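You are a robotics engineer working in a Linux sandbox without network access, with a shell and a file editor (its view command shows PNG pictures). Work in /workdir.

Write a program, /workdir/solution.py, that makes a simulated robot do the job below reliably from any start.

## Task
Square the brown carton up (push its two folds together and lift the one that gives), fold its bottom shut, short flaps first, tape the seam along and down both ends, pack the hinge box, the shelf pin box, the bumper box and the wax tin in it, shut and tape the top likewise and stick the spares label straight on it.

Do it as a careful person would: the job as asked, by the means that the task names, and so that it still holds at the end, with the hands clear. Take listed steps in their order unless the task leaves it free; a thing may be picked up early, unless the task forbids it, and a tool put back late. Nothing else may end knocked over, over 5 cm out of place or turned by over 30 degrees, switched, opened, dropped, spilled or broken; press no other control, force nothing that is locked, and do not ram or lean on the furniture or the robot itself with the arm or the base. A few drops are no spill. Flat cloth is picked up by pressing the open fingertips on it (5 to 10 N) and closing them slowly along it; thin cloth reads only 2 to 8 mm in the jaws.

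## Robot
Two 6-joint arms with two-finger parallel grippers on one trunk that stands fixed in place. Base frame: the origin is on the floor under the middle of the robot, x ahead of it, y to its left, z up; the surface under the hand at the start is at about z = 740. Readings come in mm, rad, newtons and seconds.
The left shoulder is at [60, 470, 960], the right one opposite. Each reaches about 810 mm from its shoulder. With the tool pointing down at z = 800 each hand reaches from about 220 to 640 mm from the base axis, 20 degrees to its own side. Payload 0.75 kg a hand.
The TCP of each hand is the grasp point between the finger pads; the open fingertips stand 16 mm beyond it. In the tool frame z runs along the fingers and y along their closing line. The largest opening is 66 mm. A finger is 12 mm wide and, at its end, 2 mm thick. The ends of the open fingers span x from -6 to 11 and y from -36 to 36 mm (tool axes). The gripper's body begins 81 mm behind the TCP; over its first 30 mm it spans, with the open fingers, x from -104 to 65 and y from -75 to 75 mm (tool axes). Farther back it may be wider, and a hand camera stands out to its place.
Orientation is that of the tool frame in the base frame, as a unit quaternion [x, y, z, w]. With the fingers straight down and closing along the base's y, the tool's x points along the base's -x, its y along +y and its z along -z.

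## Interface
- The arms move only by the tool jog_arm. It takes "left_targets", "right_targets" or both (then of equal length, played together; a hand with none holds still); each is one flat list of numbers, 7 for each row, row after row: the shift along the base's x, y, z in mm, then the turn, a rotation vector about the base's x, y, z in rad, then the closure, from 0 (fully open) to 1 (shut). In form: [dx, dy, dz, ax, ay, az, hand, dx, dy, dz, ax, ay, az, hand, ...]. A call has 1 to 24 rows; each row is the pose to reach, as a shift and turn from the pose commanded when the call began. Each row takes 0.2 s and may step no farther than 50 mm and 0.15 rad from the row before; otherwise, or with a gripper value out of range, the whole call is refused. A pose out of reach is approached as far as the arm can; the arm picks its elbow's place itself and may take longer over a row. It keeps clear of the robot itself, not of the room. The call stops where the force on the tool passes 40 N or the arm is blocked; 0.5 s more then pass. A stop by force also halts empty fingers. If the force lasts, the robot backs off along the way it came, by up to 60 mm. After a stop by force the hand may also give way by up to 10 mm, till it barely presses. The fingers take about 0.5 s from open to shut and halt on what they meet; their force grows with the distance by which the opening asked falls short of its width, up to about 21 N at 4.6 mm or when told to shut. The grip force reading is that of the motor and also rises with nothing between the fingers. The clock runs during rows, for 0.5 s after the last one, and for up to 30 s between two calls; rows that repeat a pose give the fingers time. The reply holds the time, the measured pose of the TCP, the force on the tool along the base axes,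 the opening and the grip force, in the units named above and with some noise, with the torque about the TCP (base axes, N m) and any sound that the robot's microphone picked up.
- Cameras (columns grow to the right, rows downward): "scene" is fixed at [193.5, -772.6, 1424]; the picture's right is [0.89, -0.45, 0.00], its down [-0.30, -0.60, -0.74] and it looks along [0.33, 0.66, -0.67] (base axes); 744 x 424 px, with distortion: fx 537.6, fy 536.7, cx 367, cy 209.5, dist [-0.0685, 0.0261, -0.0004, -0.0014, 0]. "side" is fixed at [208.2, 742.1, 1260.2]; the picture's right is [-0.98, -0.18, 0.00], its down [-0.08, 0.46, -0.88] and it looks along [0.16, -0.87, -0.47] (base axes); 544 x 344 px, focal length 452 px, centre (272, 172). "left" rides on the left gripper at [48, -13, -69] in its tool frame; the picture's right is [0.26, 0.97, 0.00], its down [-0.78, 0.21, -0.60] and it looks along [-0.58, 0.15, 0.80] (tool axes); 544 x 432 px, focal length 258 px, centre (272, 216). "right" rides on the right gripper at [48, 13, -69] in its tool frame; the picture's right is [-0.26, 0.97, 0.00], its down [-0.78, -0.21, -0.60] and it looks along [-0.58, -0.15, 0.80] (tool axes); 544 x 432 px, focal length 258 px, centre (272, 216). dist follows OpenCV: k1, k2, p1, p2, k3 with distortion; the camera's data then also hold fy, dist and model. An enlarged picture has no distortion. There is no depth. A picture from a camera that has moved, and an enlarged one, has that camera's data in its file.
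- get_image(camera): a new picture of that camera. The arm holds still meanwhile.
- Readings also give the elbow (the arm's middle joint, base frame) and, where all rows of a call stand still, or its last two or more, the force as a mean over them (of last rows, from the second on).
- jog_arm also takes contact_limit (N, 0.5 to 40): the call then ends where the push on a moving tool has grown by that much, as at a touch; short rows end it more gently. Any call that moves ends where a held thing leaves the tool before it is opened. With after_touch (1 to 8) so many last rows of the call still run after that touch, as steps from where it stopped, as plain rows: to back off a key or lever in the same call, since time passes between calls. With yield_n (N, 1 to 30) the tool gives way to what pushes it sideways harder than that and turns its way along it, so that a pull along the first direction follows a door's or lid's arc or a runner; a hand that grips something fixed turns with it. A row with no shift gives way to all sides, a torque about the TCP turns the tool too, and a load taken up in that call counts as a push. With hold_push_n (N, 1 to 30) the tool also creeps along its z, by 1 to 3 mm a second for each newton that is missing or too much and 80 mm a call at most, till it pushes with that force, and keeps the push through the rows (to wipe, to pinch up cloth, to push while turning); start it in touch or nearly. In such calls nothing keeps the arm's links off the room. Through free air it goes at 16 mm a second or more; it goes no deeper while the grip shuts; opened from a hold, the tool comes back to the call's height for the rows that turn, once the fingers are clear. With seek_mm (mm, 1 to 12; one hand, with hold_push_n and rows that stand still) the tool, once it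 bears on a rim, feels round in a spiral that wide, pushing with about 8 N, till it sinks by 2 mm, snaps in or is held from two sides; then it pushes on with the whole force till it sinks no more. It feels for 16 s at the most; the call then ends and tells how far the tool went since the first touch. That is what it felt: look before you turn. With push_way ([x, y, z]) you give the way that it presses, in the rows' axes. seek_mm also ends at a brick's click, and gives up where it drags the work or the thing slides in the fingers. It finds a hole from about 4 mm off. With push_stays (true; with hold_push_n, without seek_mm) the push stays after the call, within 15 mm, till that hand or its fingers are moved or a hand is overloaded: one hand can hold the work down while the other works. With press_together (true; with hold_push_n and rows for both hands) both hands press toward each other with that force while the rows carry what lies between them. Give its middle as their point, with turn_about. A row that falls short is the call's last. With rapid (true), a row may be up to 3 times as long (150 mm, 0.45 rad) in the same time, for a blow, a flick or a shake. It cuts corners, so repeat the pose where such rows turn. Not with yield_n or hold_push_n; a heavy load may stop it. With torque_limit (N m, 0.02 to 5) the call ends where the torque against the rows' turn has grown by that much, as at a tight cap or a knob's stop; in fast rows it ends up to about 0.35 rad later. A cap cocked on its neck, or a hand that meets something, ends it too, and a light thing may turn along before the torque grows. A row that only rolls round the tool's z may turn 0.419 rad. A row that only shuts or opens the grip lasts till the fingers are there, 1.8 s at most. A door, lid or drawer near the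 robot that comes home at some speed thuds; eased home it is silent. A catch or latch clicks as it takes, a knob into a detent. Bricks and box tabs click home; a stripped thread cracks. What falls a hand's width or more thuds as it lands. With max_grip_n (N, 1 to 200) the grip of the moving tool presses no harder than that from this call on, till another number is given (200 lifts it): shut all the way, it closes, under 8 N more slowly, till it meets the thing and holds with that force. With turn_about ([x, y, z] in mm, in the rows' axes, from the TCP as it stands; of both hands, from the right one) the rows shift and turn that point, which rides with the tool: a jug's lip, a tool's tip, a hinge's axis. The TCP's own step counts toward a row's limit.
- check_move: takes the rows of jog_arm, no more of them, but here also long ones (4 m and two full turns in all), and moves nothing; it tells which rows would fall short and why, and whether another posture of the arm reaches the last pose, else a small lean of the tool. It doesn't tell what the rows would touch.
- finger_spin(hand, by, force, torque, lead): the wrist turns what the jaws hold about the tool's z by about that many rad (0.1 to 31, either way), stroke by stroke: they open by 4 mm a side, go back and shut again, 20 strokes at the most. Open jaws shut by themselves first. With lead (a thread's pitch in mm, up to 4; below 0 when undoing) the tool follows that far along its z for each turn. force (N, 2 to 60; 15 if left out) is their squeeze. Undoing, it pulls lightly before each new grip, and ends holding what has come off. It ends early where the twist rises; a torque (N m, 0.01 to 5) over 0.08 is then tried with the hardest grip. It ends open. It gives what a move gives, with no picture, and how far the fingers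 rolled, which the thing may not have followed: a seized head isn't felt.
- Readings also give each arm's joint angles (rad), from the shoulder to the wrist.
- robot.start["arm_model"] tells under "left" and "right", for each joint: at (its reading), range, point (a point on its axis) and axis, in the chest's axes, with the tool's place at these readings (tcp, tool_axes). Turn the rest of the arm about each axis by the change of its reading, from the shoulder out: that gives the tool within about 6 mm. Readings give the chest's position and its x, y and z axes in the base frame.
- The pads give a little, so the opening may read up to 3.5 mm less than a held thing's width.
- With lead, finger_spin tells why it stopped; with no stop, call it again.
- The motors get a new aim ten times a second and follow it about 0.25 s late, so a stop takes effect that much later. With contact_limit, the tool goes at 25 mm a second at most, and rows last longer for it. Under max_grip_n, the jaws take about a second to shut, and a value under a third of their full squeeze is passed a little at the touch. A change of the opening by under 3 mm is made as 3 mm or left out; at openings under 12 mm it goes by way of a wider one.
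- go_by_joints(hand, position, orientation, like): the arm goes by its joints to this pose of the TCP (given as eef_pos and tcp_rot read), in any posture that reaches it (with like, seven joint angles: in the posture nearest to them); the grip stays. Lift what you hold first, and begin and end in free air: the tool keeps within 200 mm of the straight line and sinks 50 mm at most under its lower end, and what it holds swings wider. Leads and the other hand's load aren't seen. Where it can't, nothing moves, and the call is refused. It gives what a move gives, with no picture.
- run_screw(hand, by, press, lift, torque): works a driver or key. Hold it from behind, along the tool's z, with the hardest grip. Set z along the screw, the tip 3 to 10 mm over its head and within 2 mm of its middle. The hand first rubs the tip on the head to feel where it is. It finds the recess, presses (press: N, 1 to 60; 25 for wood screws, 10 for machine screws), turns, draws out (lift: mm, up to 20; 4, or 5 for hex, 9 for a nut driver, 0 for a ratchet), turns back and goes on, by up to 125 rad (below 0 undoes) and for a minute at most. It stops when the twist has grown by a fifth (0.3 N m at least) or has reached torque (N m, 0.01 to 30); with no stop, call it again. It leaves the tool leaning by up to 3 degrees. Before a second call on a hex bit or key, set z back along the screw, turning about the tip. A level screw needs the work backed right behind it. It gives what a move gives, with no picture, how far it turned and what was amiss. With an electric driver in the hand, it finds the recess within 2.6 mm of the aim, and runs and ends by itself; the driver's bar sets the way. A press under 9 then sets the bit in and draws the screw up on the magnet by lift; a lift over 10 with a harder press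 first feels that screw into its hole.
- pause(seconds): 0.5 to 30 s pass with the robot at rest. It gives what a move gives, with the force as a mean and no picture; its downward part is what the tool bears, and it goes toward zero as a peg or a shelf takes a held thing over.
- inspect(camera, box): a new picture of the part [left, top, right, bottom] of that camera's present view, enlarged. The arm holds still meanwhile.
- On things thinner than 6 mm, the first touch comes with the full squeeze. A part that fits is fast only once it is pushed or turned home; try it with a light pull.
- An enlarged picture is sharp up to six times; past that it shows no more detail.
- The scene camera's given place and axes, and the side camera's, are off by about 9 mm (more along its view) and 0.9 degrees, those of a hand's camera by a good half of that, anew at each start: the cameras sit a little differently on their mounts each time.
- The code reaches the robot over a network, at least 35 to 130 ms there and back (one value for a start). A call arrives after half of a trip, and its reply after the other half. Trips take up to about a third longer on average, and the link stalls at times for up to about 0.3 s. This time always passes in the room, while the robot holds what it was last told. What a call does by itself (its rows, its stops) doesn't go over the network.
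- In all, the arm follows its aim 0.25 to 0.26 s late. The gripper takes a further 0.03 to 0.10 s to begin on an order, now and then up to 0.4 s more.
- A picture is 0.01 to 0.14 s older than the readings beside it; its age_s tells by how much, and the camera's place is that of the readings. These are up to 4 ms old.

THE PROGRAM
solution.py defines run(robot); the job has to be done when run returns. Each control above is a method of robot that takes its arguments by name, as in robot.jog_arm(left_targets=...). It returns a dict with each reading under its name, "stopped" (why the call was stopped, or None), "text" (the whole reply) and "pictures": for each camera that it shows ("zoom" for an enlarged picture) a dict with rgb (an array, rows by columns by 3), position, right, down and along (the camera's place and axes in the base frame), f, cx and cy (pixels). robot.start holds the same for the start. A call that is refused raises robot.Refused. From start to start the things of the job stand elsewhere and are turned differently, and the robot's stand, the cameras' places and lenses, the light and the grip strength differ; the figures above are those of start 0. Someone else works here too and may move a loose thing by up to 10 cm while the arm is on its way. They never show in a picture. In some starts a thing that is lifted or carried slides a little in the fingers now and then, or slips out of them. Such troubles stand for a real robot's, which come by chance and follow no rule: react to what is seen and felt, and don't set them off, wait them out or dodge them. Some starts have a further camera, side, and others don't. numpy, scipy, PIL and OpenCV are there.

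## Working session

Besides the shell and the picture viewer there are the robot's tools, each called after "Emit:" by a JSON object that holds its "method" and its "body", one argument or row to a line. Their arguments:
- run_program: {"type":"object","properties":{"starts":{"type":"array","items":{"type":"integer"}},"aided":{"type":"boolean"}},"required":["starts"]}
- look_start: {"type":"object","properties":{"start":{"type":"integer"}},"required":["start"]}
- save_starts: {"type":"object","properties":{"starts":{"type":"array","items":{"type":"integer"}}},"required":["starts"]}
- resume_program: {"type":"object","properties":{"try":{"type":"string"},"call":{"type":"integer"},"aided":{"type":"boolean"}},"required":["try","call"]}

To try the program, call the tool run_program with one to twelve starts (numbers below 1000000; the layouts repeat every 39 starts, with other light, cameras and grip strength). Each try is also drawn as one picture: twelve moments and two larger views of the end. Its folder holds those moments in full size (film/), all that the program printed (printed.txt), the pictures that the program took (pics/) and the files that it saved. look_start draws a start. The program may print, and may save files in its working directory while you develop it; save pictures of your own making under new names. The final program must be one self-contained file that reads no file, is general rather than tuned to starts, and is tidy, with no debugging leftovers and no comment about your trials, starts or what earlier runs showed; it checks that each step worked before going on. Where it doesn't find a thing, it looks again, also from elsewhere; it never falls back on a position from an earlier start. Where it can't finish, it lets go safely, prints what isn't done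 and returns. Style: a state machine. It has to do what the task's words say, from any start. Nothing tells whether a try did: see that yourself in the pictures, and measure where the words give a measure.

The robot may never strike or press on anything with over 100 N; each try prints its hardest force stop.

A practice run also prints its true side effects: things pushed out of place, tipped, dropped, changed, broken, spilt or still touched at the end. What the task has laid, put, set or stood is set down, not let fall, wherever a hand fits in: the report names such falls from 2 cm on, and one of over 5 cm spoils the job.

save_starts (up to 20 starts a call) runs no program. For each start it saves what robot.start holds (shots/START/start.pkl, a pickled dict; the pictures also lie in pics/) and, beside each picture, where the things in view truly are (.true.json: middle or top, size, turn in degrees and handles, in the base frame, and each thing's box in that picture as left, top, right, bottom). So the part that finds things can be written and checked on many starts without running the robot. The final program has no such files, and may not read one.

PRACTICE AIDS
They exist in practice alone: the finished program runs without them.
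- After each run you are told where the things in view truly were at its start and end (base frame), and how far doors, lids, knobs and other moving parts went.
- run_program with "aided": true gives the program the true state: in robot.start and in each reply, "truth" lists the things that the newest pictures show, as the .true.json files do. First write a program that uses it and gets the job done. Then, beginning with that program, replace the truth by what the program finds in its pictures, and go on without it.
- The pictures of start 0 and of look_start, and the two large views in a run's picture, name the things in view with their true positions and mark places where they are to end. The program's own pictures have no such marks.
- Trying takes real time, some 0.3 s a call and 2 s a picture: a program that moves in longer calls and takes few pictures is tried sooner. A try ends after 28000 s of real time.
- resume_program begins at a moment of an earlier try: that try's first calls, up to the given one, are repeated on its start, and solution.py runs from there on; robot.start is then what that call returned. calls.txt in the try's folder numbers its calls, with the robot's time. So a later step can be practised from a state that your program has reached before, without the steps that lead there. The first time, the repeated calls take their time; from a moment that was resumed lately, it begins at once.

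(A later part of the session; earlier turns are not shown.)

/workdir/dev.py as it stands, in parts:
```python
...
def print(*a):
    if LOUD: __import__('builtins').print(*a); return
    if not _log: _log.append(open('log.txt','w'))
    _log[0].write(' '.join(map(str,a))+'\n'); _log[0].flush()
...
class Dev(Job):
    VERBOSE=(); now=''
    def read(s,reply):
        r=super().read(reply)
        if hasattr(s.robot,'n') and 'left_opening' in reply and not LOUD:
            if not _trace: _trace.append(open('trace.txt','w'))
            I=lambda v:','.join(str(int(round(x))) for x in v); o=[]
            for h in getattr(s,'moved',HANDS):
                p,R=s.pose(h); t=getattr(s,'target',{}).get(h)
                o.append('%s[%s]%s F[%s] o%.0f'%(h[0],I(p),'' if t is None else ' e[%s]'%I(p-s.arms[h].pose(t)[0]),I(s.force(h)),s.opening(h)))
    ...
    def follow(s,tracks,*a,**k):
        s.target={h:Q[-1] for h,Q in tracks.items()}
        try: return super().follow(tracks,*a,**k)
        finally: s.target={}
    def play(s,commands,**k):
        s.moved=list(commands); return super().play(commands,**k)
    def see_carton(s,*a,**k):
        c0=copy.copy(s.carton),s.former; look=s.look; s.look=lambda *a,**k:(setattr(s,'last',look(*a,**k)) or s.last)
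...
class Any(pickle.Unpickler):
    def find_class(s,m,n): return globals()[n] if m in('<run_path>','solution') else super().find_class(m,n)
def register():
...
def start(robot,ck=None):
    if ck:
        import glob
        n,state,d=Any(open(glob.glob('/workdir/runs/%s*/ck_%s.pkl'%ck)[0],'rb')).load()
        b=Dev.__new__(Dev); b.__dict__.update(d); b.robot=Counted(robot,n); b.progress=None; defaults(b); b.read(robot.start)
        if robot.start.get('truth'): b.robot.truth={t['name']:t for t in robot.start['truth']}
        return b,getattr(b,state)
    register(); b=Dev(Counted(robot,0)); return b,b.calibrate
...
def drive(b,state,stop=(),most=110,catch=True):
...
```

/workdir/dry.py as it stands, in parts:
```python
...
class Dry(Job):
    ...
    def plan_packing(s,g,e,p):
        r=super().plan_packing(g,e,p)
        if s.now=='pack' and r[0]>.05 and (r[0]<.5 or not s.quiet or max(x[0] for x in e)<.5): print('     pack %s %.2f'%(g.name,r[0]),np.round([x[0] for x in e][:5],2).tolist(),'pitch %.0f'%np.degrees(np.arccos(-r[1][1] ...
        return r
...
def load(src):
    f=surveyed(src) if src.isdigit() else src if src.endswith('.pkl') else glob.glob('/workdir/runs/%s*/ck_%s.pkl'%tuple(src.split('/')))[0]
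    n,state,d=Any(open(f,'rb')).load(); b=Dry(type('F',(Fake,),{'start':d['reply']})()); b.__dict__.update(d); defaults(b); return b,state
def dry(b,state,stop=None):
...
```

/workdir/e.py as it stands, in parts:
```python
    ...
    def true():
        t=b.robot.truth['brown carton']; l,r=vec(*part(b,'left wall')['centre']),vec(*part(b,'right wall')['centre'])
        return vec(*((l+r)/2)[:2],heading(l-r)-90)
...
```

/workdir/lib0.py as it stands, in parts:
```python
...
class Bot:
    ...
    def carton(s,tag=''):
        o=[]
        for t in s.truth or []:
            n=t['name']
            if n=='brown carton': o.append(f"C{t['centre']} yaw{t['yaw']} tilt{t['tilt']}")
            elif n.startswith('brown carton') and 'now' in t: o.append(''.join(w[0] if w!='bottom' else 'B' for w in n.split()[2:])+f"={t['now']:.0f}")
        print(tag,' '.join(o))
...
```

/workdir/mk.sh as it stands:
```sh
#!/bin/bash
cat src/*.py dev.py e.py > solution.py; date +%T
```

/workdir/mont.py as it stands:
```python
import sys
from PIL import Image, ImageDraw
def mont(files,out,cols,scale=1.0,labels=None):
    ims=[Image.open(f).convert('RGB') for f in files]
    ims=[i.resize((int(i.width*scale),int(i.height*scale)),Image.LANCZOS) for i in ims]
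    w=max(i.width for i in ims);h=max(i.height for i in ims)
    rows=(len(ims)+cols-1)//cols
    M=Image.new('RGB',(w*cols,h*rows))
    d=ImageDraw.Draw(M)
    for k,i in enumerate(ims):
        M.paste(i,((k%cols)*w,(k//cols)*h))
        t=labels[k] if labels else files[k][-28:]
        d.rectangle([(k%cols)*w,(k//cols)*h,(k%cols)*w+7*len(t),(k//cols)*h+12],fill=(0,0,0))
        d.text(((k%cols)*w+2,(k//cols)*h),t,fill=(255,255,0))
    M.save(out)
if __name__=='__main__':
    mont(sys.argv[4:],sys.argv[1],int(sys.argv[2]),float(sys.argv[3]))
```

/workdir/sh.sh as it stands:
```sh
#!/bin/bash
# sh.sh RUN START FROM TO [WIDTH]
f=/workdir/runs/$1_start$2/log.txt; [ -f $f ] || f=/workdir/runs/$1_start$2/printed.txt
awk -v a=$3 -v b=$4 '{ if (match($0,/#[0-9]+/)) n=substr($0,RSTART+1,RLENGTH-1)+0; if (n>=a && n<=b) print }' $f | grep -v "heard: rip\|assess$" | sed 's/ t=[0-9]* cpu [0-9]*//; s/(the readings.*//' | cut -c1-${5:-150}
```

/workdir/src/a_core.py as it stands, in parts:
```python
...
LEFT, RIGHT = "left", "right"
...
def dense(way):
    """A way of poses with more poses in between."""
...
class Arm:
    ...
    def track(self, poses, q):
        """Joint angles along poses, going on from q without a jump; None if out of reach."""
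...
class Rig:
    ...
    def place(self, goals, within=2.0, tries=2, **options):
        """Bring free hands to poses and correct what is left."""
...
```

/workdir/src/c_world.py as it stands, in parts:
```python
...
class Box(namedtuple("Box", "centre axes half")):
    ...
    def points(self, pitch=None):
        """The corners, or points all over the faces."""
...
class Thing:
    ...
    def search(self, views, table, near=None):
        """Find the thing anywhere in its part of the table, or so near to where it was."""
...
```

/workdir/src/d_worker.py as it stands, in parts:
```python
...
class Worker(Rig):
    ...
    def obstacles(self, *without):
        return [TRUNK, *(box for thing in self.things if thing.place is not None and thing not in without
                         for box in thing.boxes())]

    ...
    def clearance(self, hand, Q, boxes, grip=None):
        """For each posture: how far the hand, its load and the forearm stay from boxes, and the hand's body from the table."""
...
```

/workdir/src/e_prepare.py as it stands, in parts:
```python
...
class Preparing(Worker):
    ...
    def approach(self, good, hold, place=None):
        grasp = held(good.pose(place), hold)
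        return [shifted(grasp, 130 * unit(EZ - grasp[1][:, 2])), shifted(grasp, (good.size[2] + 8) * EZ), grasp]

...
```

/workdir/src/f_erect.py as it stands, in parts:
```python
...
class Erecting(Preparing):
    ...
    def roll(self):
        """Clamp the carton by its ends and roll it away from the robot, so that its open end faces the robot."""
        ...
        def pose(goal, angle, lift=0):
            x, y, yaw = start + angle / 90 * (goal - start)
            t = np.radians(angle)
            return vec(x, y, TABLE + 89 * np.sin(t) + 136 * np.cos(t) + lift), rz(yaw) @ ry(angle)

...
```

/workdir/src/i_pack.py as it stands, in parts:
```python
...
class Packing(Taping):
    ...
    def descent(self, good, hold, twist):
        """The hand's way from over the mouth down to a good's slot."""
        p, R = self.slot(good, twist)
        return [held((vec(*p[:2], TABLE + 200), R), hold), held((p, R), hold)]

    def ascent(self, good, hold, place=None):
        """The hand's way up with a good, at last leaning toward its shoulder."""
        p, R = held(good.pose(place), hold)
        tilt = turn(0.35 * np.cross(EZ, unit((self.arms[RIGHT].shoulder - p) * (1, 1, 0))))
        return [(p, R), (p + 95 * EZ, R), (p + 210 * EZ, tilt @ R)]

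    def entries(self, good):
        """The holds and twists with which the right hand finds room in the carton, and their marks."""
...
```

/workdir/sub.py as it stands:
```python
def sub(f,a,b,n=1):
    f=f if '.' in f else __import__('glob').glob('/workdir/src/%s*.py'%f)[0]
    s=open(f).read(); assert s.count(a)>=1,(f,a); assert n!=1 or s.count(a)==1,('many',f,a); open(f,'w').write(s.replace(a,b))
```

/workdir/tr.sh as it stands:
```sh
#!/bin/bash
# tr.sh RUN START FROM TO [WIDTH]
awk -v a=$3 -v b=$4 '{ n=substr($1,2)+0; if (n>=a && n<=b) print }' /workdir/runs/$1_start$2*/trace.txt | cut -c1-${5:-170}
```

View /workdir/v/a.png

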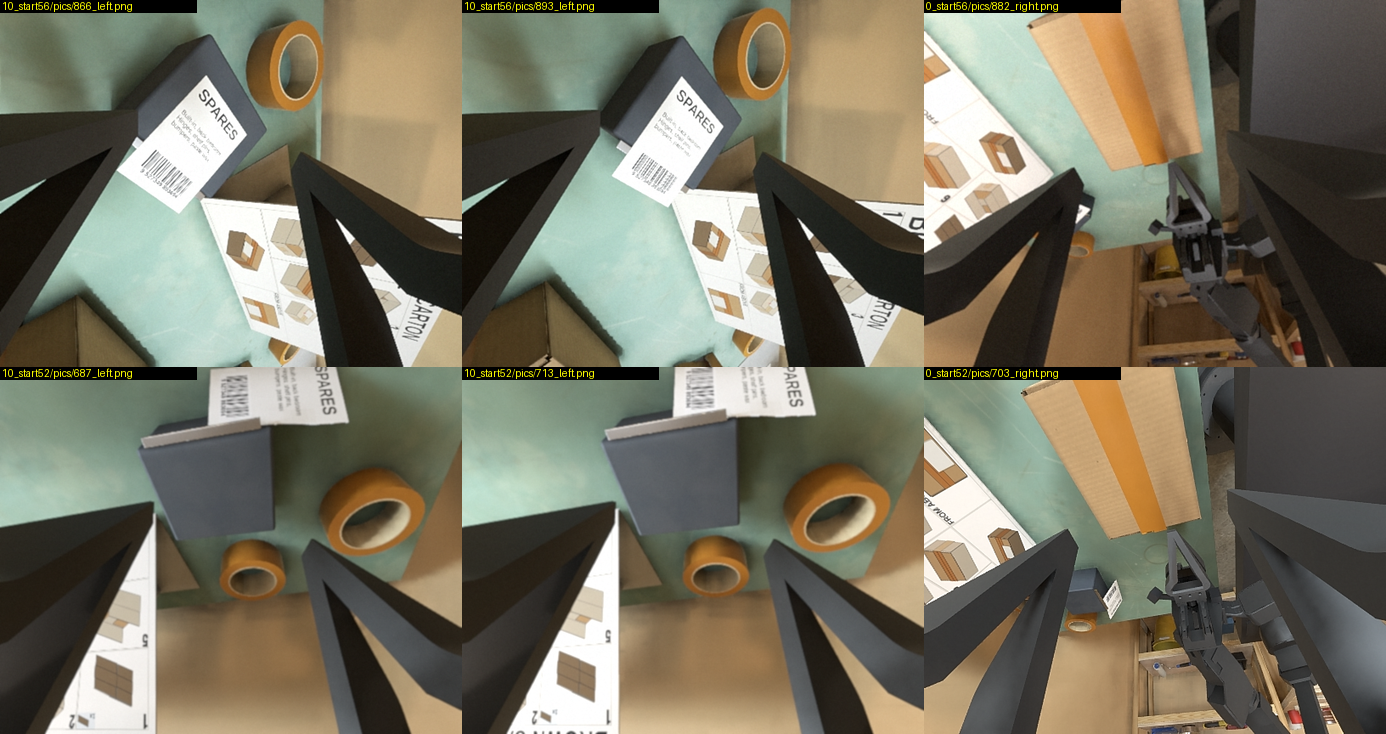

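```bash
cd /workdir; ls runs/110_start52/film | tr '\n' ' '; ./sh.sh 110 52 0 120 330 | head -16; python3 - <<'EOF'
from PIL import Image
import glob
fs=sorted(glob.glob('/workdir/runs/110_start52/film/*.png'))
im=Image.open(fs[0]); print(im.size)
from mont import mont
mont(fs[2:11],'v/a.png',3,0.8)
EOF
```

```text
00_0s.png 01_39s.png 02_79s.png 03_165s.png 04_243s.png 05_350s.png 06_484s.png 07_678s.png 08_883s.png 09_1092s.png 10_1277s.png 11_1477s.png == #0 calibrate
== #47 survey
== #47 lay_out
   flat [375, -124, -12] err [ 2.4 -0.5] 0 | label [618, 190, -6] err [ 5.8 -0.5] 0 | tape [474, -422, 16] err [1.2 1.1] 0 | hinge [467, 161, 128] err [ 2.4 -0.4] -0 | wax [596, 18, 0] err [ 1.5 -0.9] 0 | shelf [319, 238, 37] err [ 1.4 -0.5] 1 | bumper [492, 306, 112] err [ 2.1 -0.1] -1 front 221.0
   station [ 350. -150.] bench [ 374.8 -123.7  -11.6]
== #47 clear
  #49 confirm True hinge [466, 162, 128] err [1.5 0.9] -0
== #61 clear
== #61 drag
== #64 crack
  #78 seen [ 368.9 -120.6  -11.4] sh 17 [0. 0.] [0. 0.] [1.04] | true c[369, -120, 764] y-11.0 lw=14
== #78 square
  #93 seen [379.4 -69.6 -11.1] sh 91 [0. 0.] [0. 0.] [1.03] | true c[378, -70, 829] y-11.6 lw=92
== #93 stand
  #107 seen [ 352.5 -142.5   -0.2] sh 89 [0. 0.] [-1. -1.] [1.01, 0.66] | true c[350, -142, 876] y-0.5 lw=89
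== #107 fold_short
(640, 400)
```

View /workdir/v/a.png

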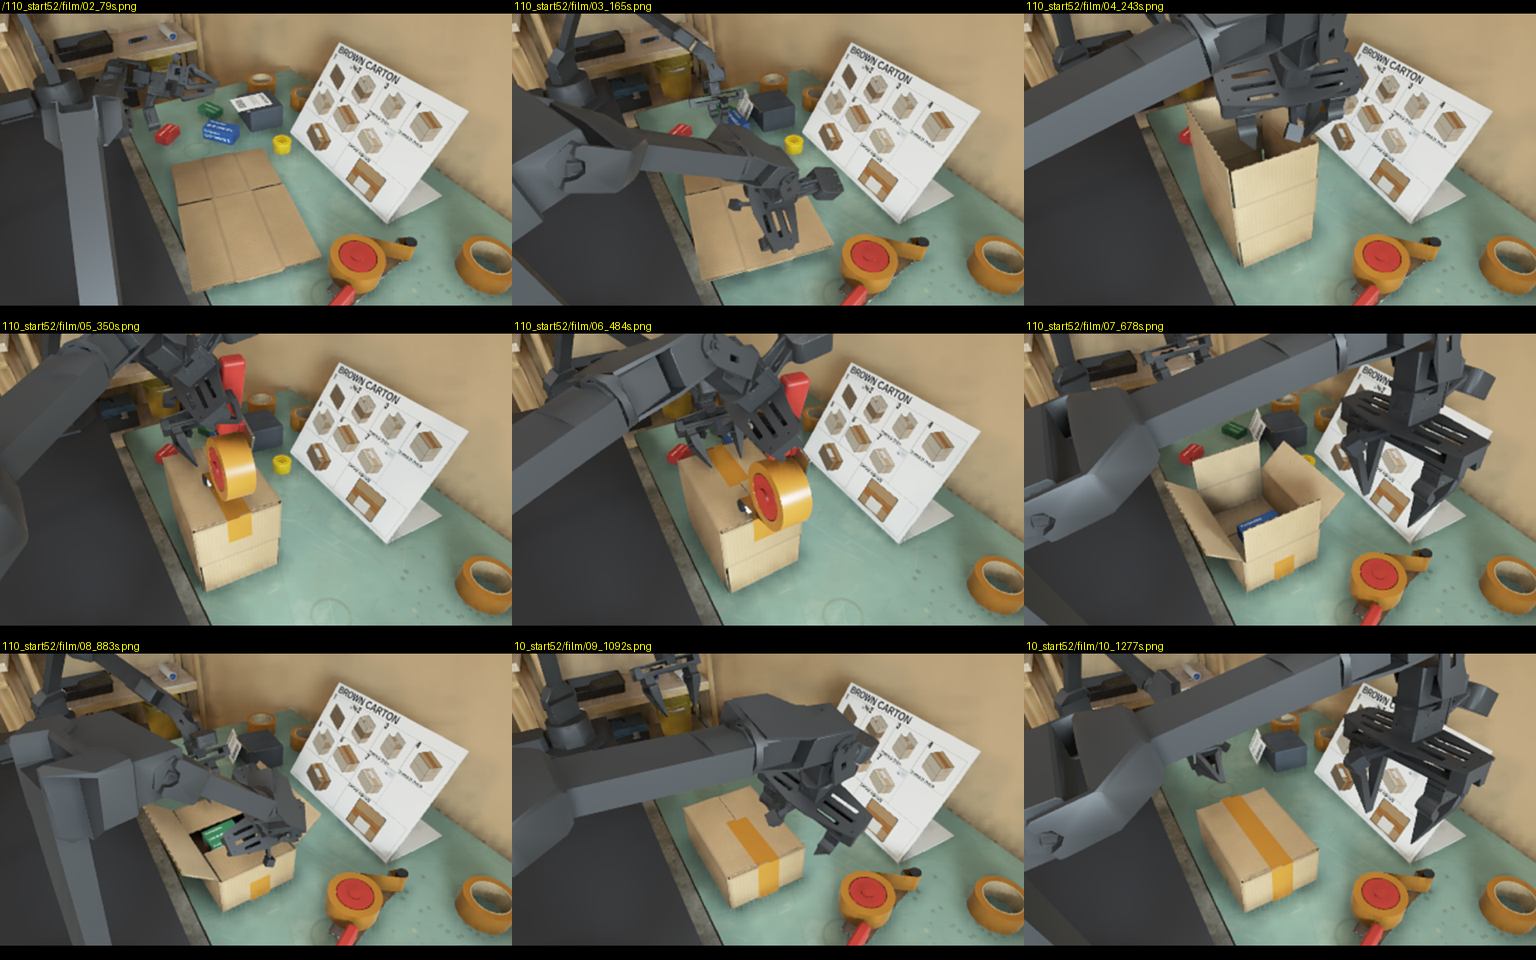

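```bash
cd /workdir; python3 - <<'EOF'
import json,glob,collections
names=collections.Counter()
for d in sorted(glob.glob('shots/*'),key=lambda s:int(s.split('/')[1])):
    T={}
    for f in glob.glob(d+'/**/*.true.json',recursive=True):
        j=json.load(open(f))
        for t in (j if isinstance(j,list) else j.get('things',j.get('truth',[]))): T[t['name']]=t
    names.update(k for k in T if 'brown' not in k)
    g=lambda n:('%s'%([int(x) for x in T[n]['centre'][:2]]+[int(T[n].get('yaw',0))])).replace(' ','') if n in T else '-'
    print(d[6:],*[g(n) for n in ('label feeder','spares label','red tape gun')],end=' | ')
print(names)
EOF
```

```text
0 - [605,142,-90] - | 1 - [505,42,-90] - | 2 - [640,169,-120] - | 3 - [538,77,-98] - | 4 - [642,91,-99] - | 5 [614,29,-72] [589,20,-72] - | 6 - [596,48,-61] - | 7 [664,155,-91] [638,155,-91] - | 8 [640,62,-92] [614,63,-92] - | 9 - [579,198,-79] - | 10 - [597,65,-87] - | 11 - [599,153,-52] - | 12 - [605,142,-90] - | 13 - [586,192,-96] - | 14 [535,105,-59] [513,92,-59] - | 15 [572,189,-80] [547,185,-80] - | 16 [564,104,-100] [538,109,-100] - | 17 [632,118,-63] [609,106,-63] - | 18 [581,92,-90] [555,92,-90] - | 19 - [582,128,-107] - | 20 - [597,144,-91] - | 21 [627,53,-77] [602,47,-77] - | 22 - [597,184,-77] - | 23 - [555,142,-90] - | 24 [631,142,-90] [605,142,-90] - | 25 [622,186,-82] [597,183,-82] - | 26 [631,142,-90] [605,142,-90] - | 27 [549,93,-95] [523,95,-95] - | 28 - [597,155,-102] - | 29 - [605,92,-90] - | 30 - [558,-11,-77] - | 31 - [575,12,-107] [451,-581,-5] | 32 - [592,88,-74] - | 33 - [619,-53,-78] - | 34 [631,192,-90] [605,192,-90] - | 35 - [611,70,-92] - | 36 - [612,136,-63] - | 37 - [594,147,-82] - | 38 - [594,141,-93] - | 39 - [605,142,-90] - | Counter({'hinge box': 40, 'shelf pin box': 40, 'bumper box': 40, 'wax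 tin': 40, 'spares label': 40, 'label feeder': 14, 'red tape gun': 1})
```

```bash
cd /workdir; python3 - <<'EOF'
import pickle,numpy as np,cv2
ims=[]
for s in (1,2,3,5,9,11,14,16,17,21,27,30,31,33,37):
    S=pickle.load(open(f'shots/{s}/start.pkl','rb')); c=S['pictures']['scene']
    X,Y=np.meshgrid(np.arange(860,180,-3.),np.arange(450,-650,-3.),indexing='ij')
    P=np.dstack([X,Y,0*X+740])-c['position']; L=P@np.column_stack([c['right'],c['down'],c['along']])
    uv=(L[...,:2]/L[...,2:]*c['f']+(c['cx'],c['cy'])).astype(np.float32)
    im=cv2.remap(np.ascontiguousarray(c['rgb']),uv,None,cv2.INTER_LINEAR)
    for x in (500,600,700): im[int((860-x)/3),::4]=(255,0,0)
    for y in (0,-300): im[::4,int((450-y)/3)]=(255,0,0)
    cv2.putText(im,str(s),(3,15),0,.5,(255,255,0),1); ims.append(im)
cv2.imwrite('v/a.png',np.vstack([np.hstack(ims[i:i+5]) for i in (0,5,10)])[...,::-1])
EOF
```

```text
(no output)
```

View /workdir/v/a.png

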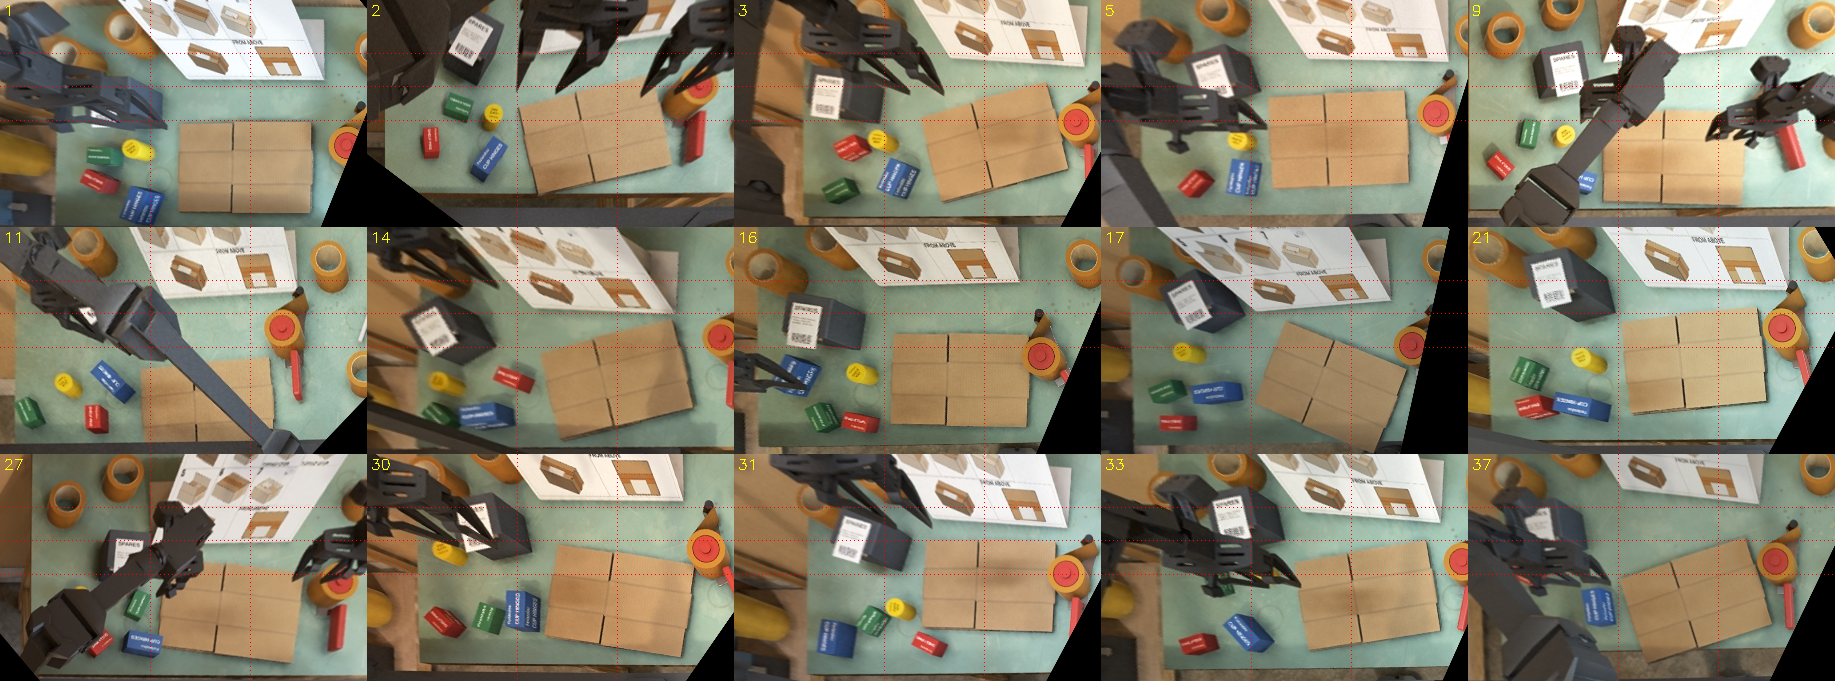

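```bash
cd /workdir; ./sh.sh 110 40 320 380 120 | head -5; cat > t2.py <<'EOF'
import sys; sys.argv=['x']; exec(open('/workdir/dry.py').read())
import re
for st in (40,41,42,43,45,50,51,52,56):
    n=re.search(r'== #(\d+) .* roll\n',open('/workdir/runs/110_start%d/printed.txt'%st).read()).group(1)
    b,s=load('110_start%d/%s'%(st,n)); b.now='roll'
    print(st,n,'carton',b.carton.place.round(),'gun',b.gun.place.round(),'feeder',b.feeder.place.round(),[g.place[:2].round().tolist() for g in b.goods if g.place[1]<130])
    try: b.roll()
    except Failure as f: print('   ',f)
EOF
python3 t2.py
```

```text
  #324 seen [ 350. -154.    0.] sh 93 [90. 90.] [90. 90.] [1.58] | true c[346, -151, 876] y0.2 bBf=90 fBf=90 lBf=93 lw=9
== #324 hold_seam
== #327 fetch_gun
   taped ####....#######...
  #329 seen [ 350.5 -151.     0. ] sh 91 [90. 90.] [90. 90.] [1.56] | true c[346, -151, 876] y0.2 bBf=90 fBf=90 lBf=93 r
40 370 carton [ 350. -152.    0.] gun [ 456. -634.    7.] feeder [534.  42.  -6.] []
    the hands find no way to do this stepTraceback (most recent call last):
  File "/workdir/t2.py", line 5, in <module>
    b,s=load('110_start%d/%s'%(st,n)); b.now='roll'
        ~~~~^^^^^^^^^^^^^^^^^^^^^^^^^
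  File "<string>", line 70, in load
  File "<string>", line 2350, in find_class
AttributeError: Can't get attribute 'Robot' on <module 'solution' from '/workdir/t2.py'>
```

```bash
cd /workdir; python3 - <<'EOF'
from sub import sub
sub('dev.py',"return globals()[n] if m in('<run_path>','solution') else super().find_class(m,n)","return globals()[n] if m in('<run_path>','solution') else type(n,(),{}) if m=='__main__' else super().find_class(m,n)")
EOF
python3 t2.py 2>&1 | tail -32
```

```text
40 370 carton [ 350. -152.    0.] gun [ 456. -634.    7.] feeder [534.  42.  -6.] []
    the hands find no way to do this step
41 280 carton [ 386. -148.    2.] gun [ 516. -484.  -10.] feeder [665. 165. -27.] []
     roll (array([ 460., -148.,    0.]), 45, 76) [0.95, 0.92]
42 383 carton [ 346. -152.    0.] gun [ 478. -592.   73.] feeder [566.  68. -12.] []
     roll (array([ 460., -127.,    0.]), 45, 76) [-0.05, 0.92]
43 279 carton [ 380. -148.   -2.] gun [ 500. -549.   11.] feeder [666.  90. -12.] []
     roll (array([ 460. , -148.5,    0. ]), 45, 76) [0.95, 0.93]
45 286 carton [ 338. -149.    1.] gun [ 503. -549.    5.] feeder [617.  60.  32.] []
     roll (array([ 460., -149.,    0.]), 45, 76) [0.95, 0.92]
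50 247 carton [ 340. -152.    0.] gun [ 495. -413.   -5.] feeder [614. 168.  36.] []
     roll (array([ 460., -152.,    0.]), 60, 72) [0.95, 0.93]
51 573 carton [ 382. -146.   -1.] gun [ 477. -528.   10.] feeder [631. 145.  -3.] []
     roll (array([ 460. , -145.5,    0. ]), 45, 76) [0.95, 0.93]
52 249 carton [ 346. -149.   -0.] gun [ 475. -421.   26.] feeder [618. 190.  -6.] [[596.0, 18.0]]
     roll (array([ 460., -149.,    0.]), 60, 72) [0.95, 0.61]
56 319 carton [ 351. -151.   -1.] gun [ 455. -508.    6.] feeder [639. 123. -63.] []
     roll (array([ 460., -151.,    0.]), 45, 76) [0.95, 0.89]
```

```bash
cd /workdir; python3 - <<'EOF'
from sub import sub
sub('dev.py','''        s.moved=list(commands); return super().play(commands,**k)
''','''        s.moved=list(commands); n=len(next(iter(commands.values()))); step=s.SPLIT.get(s.now,n)
        if step>=n: return super().play(commands,**k)
        T=getattr(s,'tracks',{})
        for i in range(0,n,step):
            s.target={h:Q[min(i+step,len(Q))-1] for h,Q in T.items()}; super().play({h:Q[i:i+step] for h,Q in commands.items()},**k)
''')
sub('dev.py',"s.target={h:Q[-1] for h,Q in tracks.items()}","s.target={h:Q[-1] for h,Q in tracks.items()}; s.tracks=tracks")
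sub('dev.py',"finally: s.target={}","finally: s.target=s.tracks={}")
sub('dev.py',"VERBOSE=(); now=''","VERBOSE=(); now=''; SPLIT={}")
EOF
cat > e.py <<'EOF'
def run(robot):
    b,s=start(robot,('110_start50',247)); Dev.SPLIT={'roll':4}; b.watch='red tape gun'
    drive(b,s,most=1)
EOF
./mk.sh
```

```text
15:58:42
```

Emit:
{"method": "resume_program", "body": {
  "try": "110_start50",
  "call": 247,
  "aided": true
}}

```text
start 50: the program ran to its end; ended at 532 s after 21 calls; force stops 1, the hardest at 44 N; side effects: spares back top is still touched; picture: runs/115_start50/film.png
truly, at the start (base frame, mm): brown carton middle [326.0, -64.0, 742.0], turned -87.0 degrees; hinge box middle [404.0, 132.0, 760.0], turned 45.0 degrees; brown carton inside top [282.0, -66.0, 828.0], turned -87.0 degrees; shelf pin box middle [295.0, 187.0, 755.0], turned -178.0 degrees; bumper box middle [318.0, 398.0, 752.0], turned -156.0 degrees; wax tin middle [397.0, 272.0, 757.0], turned -55.0 degrees; spares label middle [599.0, 153.0, 815.0], turned -52.0 degrees; brown carton left wall middle [324.0, -29.0, 749.0], turned to 2.0 degrees (shut 90.0, open 0.0); brown carton left top flap middle [414.0, -24.0, 749.0], turned to 0.0 degrees (shut 90.0, open 0.0); brown carton front top flap middle [420.0, -59.0, 742.0], turned to 0.0 degrees (shut 90.0, open 0.0); brown carton back wall middle [336.0, -233.0, 752.0], turned to 178.0 degrees (shut 90.0, open 0.0); brown carton left bottom flap middle [235.0, -34.0, 749.0], turned to 0.0 degrees (shut 90.0, open 0.0); brown carton front bottom flap middle [233.0, -69.0, 742.0], turned to 0.0 degrees (shut 90.0, open 0.0); brown carton back top flap middle [430.0, -228.0, 752.0], turned to 0.0 degrees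 (shut 90.0, open 0.0); brown carton back bottom flap middle [242.0, -239.0, 752.0], turned to 0.0 degrees (shut 90.0, open 0.0); brown carton right wall middle [338.0, -269.0, 745.0], turned to 2.0 degrees (shut 90.0, open 0.0)
truly, at the end (base frame, mm): brown carton middle [533.0, -136.0, 743.0], turned 92.0 degrees; hinge box middle [400.0, 188.0, 760.0], turned 31.0 degrees; brown carton inside top [575.0, -134.0, 831.0], turned 92.0 degrees; shelf pin box middle [295.0, 187.0, 755.0], turned -178.0 degrees; bumper box middle [318.0, 398.0, 752.0], turned -156.0 degrees; wax tin middle [397.0, 272.0, 757.0], turned -55.0 degrees; spares label middle [599.0, 153.0, 815.0], turned -52.0 degrees; brown carton left top flap middle [446.0, -264.0, 828.0], turned to 0.8 degrees (shut 90.0, open 0.0); brown carton right top flap middle [436.0, -22.0, 828.0], turned to 0.5 degrees (shut 90.0, open 0.0); brown carton back top flap middle [435.0, -147.0, 912.0], turned to 3.2 degrees (shut 90.0, open 0.0); brown carton left wall middle [536.0, -261.0, 830.0], turned to 92.1 degrees (shut 90.0, open 0.0); brown carton right wall middle [526.0, -18.0, 830.0], turned to 92.1 degrees (shut 90.0, open 0.0); brown carton back wall middle [529.0, -143.0, 916.0], turned to 87.9 degrees (shut 90.0, open 0.0); brown carton left bottom flap middle [579.0, -216.0, 832.0], turned to 92.1 degrees (shut 90.0, open 0.0); brown carton right bottom flap middle [573.0, -59.0, 829.0], turned to 91.6 degrees (shut 90.0, open 0.0); brown carton back bottom flap middle [580.0, -141.0, 875.0], turned to 90.3 degrees (shut 90.0, open 0.0)
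truly, parts that move: brown carton left wall turns from 90 (shut) to 0 (open) degrees: 2 at the start, 2 to 135 on the way, 92.1 at the end; brown carton left top flap turns from 90 (shut) to 0 (open) degrees: 0 at the start, 0 to 0.8 on the way, 0.8 at the end; brown carton front top flap turns from 90 (shut) to 0 (open) degrees: 0 at the start, 0 to 0.3 on the way, 0.1 at the end; brown carton back wall turns from 90 (shut) to 0 (open) degrees: 178 at the start, 45 to 178 on the way, 87.9 at the end; brown carton left bottom flap turns from 90 (shut) to 0 (open) degrees: 0 at the start, 0 to 152.6 on the way, 92.1 at the end; brown carton front bottom flap turns from 90 (shut) to 0 (open) degrees: 0 at the start, 0 to 90.3 on the way, 90.3 at the end; brown carton back top flap turns from 90 (shut) to 0 (open) degrees: 0 at the start, 0 to 7.2 on the way, 3.2 at the end; brown carton back bottom flap turns from 90 (shut) to 0 (open) degrees: 0 at the start, -2 to 90.3 on the way, 90.3 at the end
```

```bash
cd /workdir; cat runs/115*/log.txt | cut -c1-220; ./tr.sh 115 50 0 999 | sed 's/ [a-z]Bf=[0-9]*//g' | tail -17; ls runs/115*/film
```

```text
== #247 t=0 cpu 1 roll
  #268 STOP stopped in row 3 (right hand): the force on the tool passed its limit at 44 N (the readings are from after the stop); the commande
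roll: stopped in row 3 (right hand): the force on the tool passed its limit at 44 N (the readings are from after the stop); the commanded pose is now the measured one
#252 roll r[403,-440,1057] e[1,0,-1] F[0,1,2] o66 c[341, -146, 876] y0.5 lw=92 red t[499,-410,769] y-5 t0
#253 roll r[463,-507,1006] e[1,-1,-2] F[1,0,3] o66 c[341, -146, 876] y0.5 red t[499,-410,769] y-5 t0
#254 roll r[488,-515,973] e[2,-1,-2] F[1,0,2] o66 c[341, -146, 876] y0.5 red t[499,-410,769] y-5 t0
#255 roll r[525,-467,1024] e[-1,-3,-3] F[0,0,2] o66 c[341, -146, 876] y0.5 lw=92 red t[499,-410,769] y-5 t0
#256 roll l[310,15,975] e[0,-1,0] F[1,-1,3] o66 r[496,-420,979] e[0,2,2] F[1,1,1] o66 c[341, -146, 876] y0.5 lw=92 red t[499,-410,769] y-5 t0
#257 roll l[312,19,936] e[2,0,0] F[1,-2,3] o66 r[422,-362,940] e[1,3,1] F[1,1,2] o66 c[341, -146, 876] y0.5 lw=92 ~red t[499,-410,769] y-5 t0
#258 roll l[312,19,935] e[2,0,-1] F[1,-1,4] o66 r[314,-321,936] e[1,2,1] F[0,1,2] o66 c[341, -146, 876] y0.5 lw=92 ~red t[499,-410,769] y-5 t0
#259 roll l[311,20,934] e[2,1,-2] F[0,0,3] o66 r[313,-321,937] e[0,2,1] F[1,2,2] o66 c[341, -146, 876] y0.5 lw=92 ~red t[499,-410,769] y-5 t0
#260 roll l[309,1,877] e[-1,-2,1] F[-2,4,4] o66 r[313,-307,876] e[0,0,1] F[-3,-2,3] o66 c[341, -146, 876] y0.5 lw=92 ~red t[499,-410,769] y-5 
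#261 roll l[309,3,874] e[-1,0,-1] F[0,0,3] o66 c[341, -146, 876] y0.5 lw=92 ~red t[499,-410,769] y-5 t0
#262 roll l[310,-12,877] e[0,-1,1] F[-1,6,2] o66 r[310,-293,875] e[-2,0,-1] F[0,-3,0] o66 c[341, -148, 876] y0.5 lw=92 ~red t[499,-410,769] y-
#263 roll l[311,-12,877] e[1,-1,1] F[-1,11,4] o66 r[309,-292,875] e[-3,1,-1] F[-1,-10,-1] o66 c[341, -148, 876] y0.0 lw=92 ~red t[499,-410,769
#264 roll l[334,-11,914] e[3,0,-1] F[0,10,-4] o66 r[329,-291,915] e[-4,2,0] F[-2,-10,-6] o66 c[362, -147, 906] y-0.2 tilt75 lw=92 ~red t[499,-
#265 roll l[363,-11,933] e[1,0,1] F[-4,13,2] o66 r[360,-291,931] e[-3,3,-1] F[-5,-9,0] o66 c[388, -146, 915] y0.2 tilt55 lw=92 ~red t[499,-410
#266 roll l[381,-23,933] e[-15,-12,4] F[-5,4,2] o66 r[387,-276,929] e[-10,17,1] F[-4,2,2] o66 c[496, -140, 829] y0.5 lw=92 ~red t[499,-410,769] y-5 t
#267 roll l[411,-35,935] e[-21,-24,32] F[-8,9,16] o65 r[429,-271,934] e[-3,22,31] F[-11,-4,26] o64 c[512, -138, 828] y1.7 btf=7 lw=92 ~red t[499,-410
#268 roll l[428,-36,939] e[-32,-25,67] F[8,-6,1] o66 r[448,-274,938] e[-11,19,65] F[5,0,2] o66 c[531, -140, 830] y2.4 btf=3 lw=92 ~red t[499,-410,769
00_0s.png
01_26s.png
02_44s.png
03_72s.png
04_119s.png
05_153s.png
06_184s.png
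07_243s.png
08_292s.png
09_363s.png
10_435s.png
11_532s.png
```

```bash
cd /workdir; grep -n "" runs/110_start56/printed.txt | awk -F'#' '$2+0>=560 && $2+0<=665' | cut -d: -f2- | sed 's/ t=[0-9]* cpu [0-9]*//' | grep -v "assess$" | cut -c1-150 | uniq -f2 -c | cut -c6- | head -40; ./sh.sh 110 42 420 520 150
```

```text
 1 == #569 fetch_gun
 1   #571 seen [ 352.  -153.5    3.2] sh 90 [90. 90.] [90. 90.] [1.17] | true c[352, -156, 792] y3.5 bBf=90 btf=90 fBf=90 ftf=90 ltf=93 rBf=90 rtf=93
 1   #574 confirm True tape [455, -507, 6] err [-3.6 -0.2] 0
 1 == #580 lay_tape
 1   #581 hold [-60.8 -17.4  24.5  49.6] centre err [-1.7 -0.1 -0.3] tilt 51/50 yaw 11/11
 1   #585 hold [-62.2 -17.4  23.5  52.6] centre err [0.2 0.2 0.8] tilt 91/91 yaw 91/92
 3   #588 heard: rip
 1   #593 hold [-71.8 -18.7  22.5  57.1] centre err [ 5.3  0.2 -3.1] tilt 94/91 yaw 77/91
 1   #627 heard: snap
 1 == #652 return_gun
 1   #653 hold [-71.5 -18.3  19.5  61.1] centre err [ 7.4 -0.7 -1.5] tilt 94/87 yaw 77/104
 1   #655 hold [-70.5 -18.3  22.5  57.6] centre err [-1.3  0.5 -0.9] tilt 59/58 yaw 5/5
 1   #660 confirm True tape [463, -504, 6] err [-3.4 -0.4] 0
 1   #665 seen [ 351.  -156.5    3.2] sh 90 [90. 90.] [90. 55.] [1.02] | true c[353, -156, 792] y3.8 btf=53 ftf=54 lBf=90 ltf=93 lw=92 rBf=90 rtf=93
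 1 == #665 fold_long
  #422 seen [ 346.  -150.     2.8] sh 90 [0. 0.] [-41. -41.] [1.17] | true c[348, -150, 792] y3.5 btf=-48 ftf=-49 lBf=91 lw=91 rBf=91
== #422 pack
== #422 relay
  #427 confirm True hinge [354, 215, 150] err [ 0.8 -2. ] -1
== #438 pack
  #442 confirm True hinge [340, 58, 180] err [ 0.  -0.8] -0
  #451 STOP stopped in row 11 (right hand): the force on the tool passed its limit at 47 N 
  #452 STOP stopped in row 15 (right hand): the force on the tool passed its limit at 40 N 
  packed hinge [369, -92, -186] err [2.1 1.9] -1 [367.0, -94.0, 767.0] 0
  #460 seen [ 335.  -186.    -4.5] sh 90 [0. 0.] [-42. -42.] [1.25] | true c[338, -186, 792] y-4.0 btf=-48 ftf=-48 lBf=90 lw=90 rBf=90 rtf=26
== #460 shift
  #470 seen [ 354. -155.    0.] sh 90 [0. 0.] [-40. -40.] [1.15] | true c[355, -154, 792] y0.5 btf=-48 ftf=-48 lBf=90 lw=90 rBf=90 rtf=26
== #470 pack
== #470 relay
  #475 confirm True wax [486, 185, 0] err [ 0.6 -2. ] 0
== #487 pack
  #490 confirm True wax [367, 67, 0] err [ 2.9 -2.6] 0
  packed wax [398, -155, 0] err [-2.5 -4. ] 0 [401.0, -151.0, 761.0] 0
  #508 seen [ 353.5 -155.5    0. ] sh 90 [0. 0.] [-40. -40.] [1.15] | true c[355, -154, 792] y0.5 btf=-48 ftf=-48 lBf=90 lw=90 rBf=90 rtf=26
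== #508 pack
== #508 relay
  #512 confirm True shelf [430, 140, 120] err [ 0.7 -1.7] 0
```

```bash
cd /workdir; sed -n '439,458p' runs/110_start42/calls.txt | cut -d' ' -f1,2,4 | tr '\n' ';'; cat > t2.py <<'EOF'
import sys; sys.argv=['x']; exec(open('/workdir/dry.py').read())
b,s=load('110_start42/438'); b.now='pack'; g=b.goods[0]
mark,hold,twist,q=b.plan_packing(g,b.entries(g),g.place); print(mark,hold[0],hold[1].round(2),twist,g.place)
arm=b.arms[RIGHT]; way=[*b.approach(g,hold),*b.ascent(g,hold),*b.descent(g,hold,twist)]
Q=arm.track(dense(way),q); arm.carried=(g.bulk[0].points(25) - hold[0]) @ hold[1]
np.set_printoptions(precision=2)
for x,c in list(zip(Q,b.clearance(RIGHT,Q,b.obstacles(g),0.1)))[8::2]: print(arm.pose(x)[0].round(),x,round(c))
EOF
python3 t2.py
```

```text
439 840.4 jog_arm;440 841.2 jog_arm;441 846.0 jog_arm;442 846.1 get_image;443 847.6 jog_arm;444 848.6 jog_arm;445 849.6 jog_arm;446 851.2 jog_arm;447 852.2 jog_arm;448 853.8 jog_arm;449 858.2 jog_arm;450 859.2 jog_arm;451 862.1 jog_arm;452 865.6 jog_arm;453 866.6 jog_arm;454 867.8 jog_arm;455 870.4 jog_arm;456 873.0 jog_arm;457 873.1 get_image;458 876.5 jog_arm;     pack hinge box 0.79 [0.57, 0.57] pitch 17
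0.7872297690719826 [ 0.  0. 28.] [[ 1.  -0.  -0.3]
 [-0.  -1.   0. ]
 [-0.3  0.  -1. ]] 180.0 [340.9  57.6 180. ]
[341.  58. 831.] [ 1.19  0.95  0.84 -0.32  1.23  1.23] 8
[341.  58. 892.] [ 1.19  0.81  0.91 -0.33  1.21  1.24] 20
[341.  58. 949.] [ 1.2   0.63  1.07 -0.37  1.06  1.31] 35
[344.  23. 976.] [ 1.17  0.48  1.26 -0.37  0.99  1.29] 35
[351. -46. 973.] [ 1.09  0.34  1.46 -0.32  1.01  1.16] 19
[ 358. -115.  970.] [ 0.99  0.22  1.62 -0.29  1.05  1.03] 35
[ 361. -149.  935.] [ 0.94  0.21  1.76 -0.3   0.98  0.99] 35
[ 361. -149.  870.] [ 0.94  0.31  1.85 -0.34  0.79  1.06] 20
[ 361. -149.  804.] [ 0.94  0.45  1.9  -0.42  0.62  1.16] 20
```

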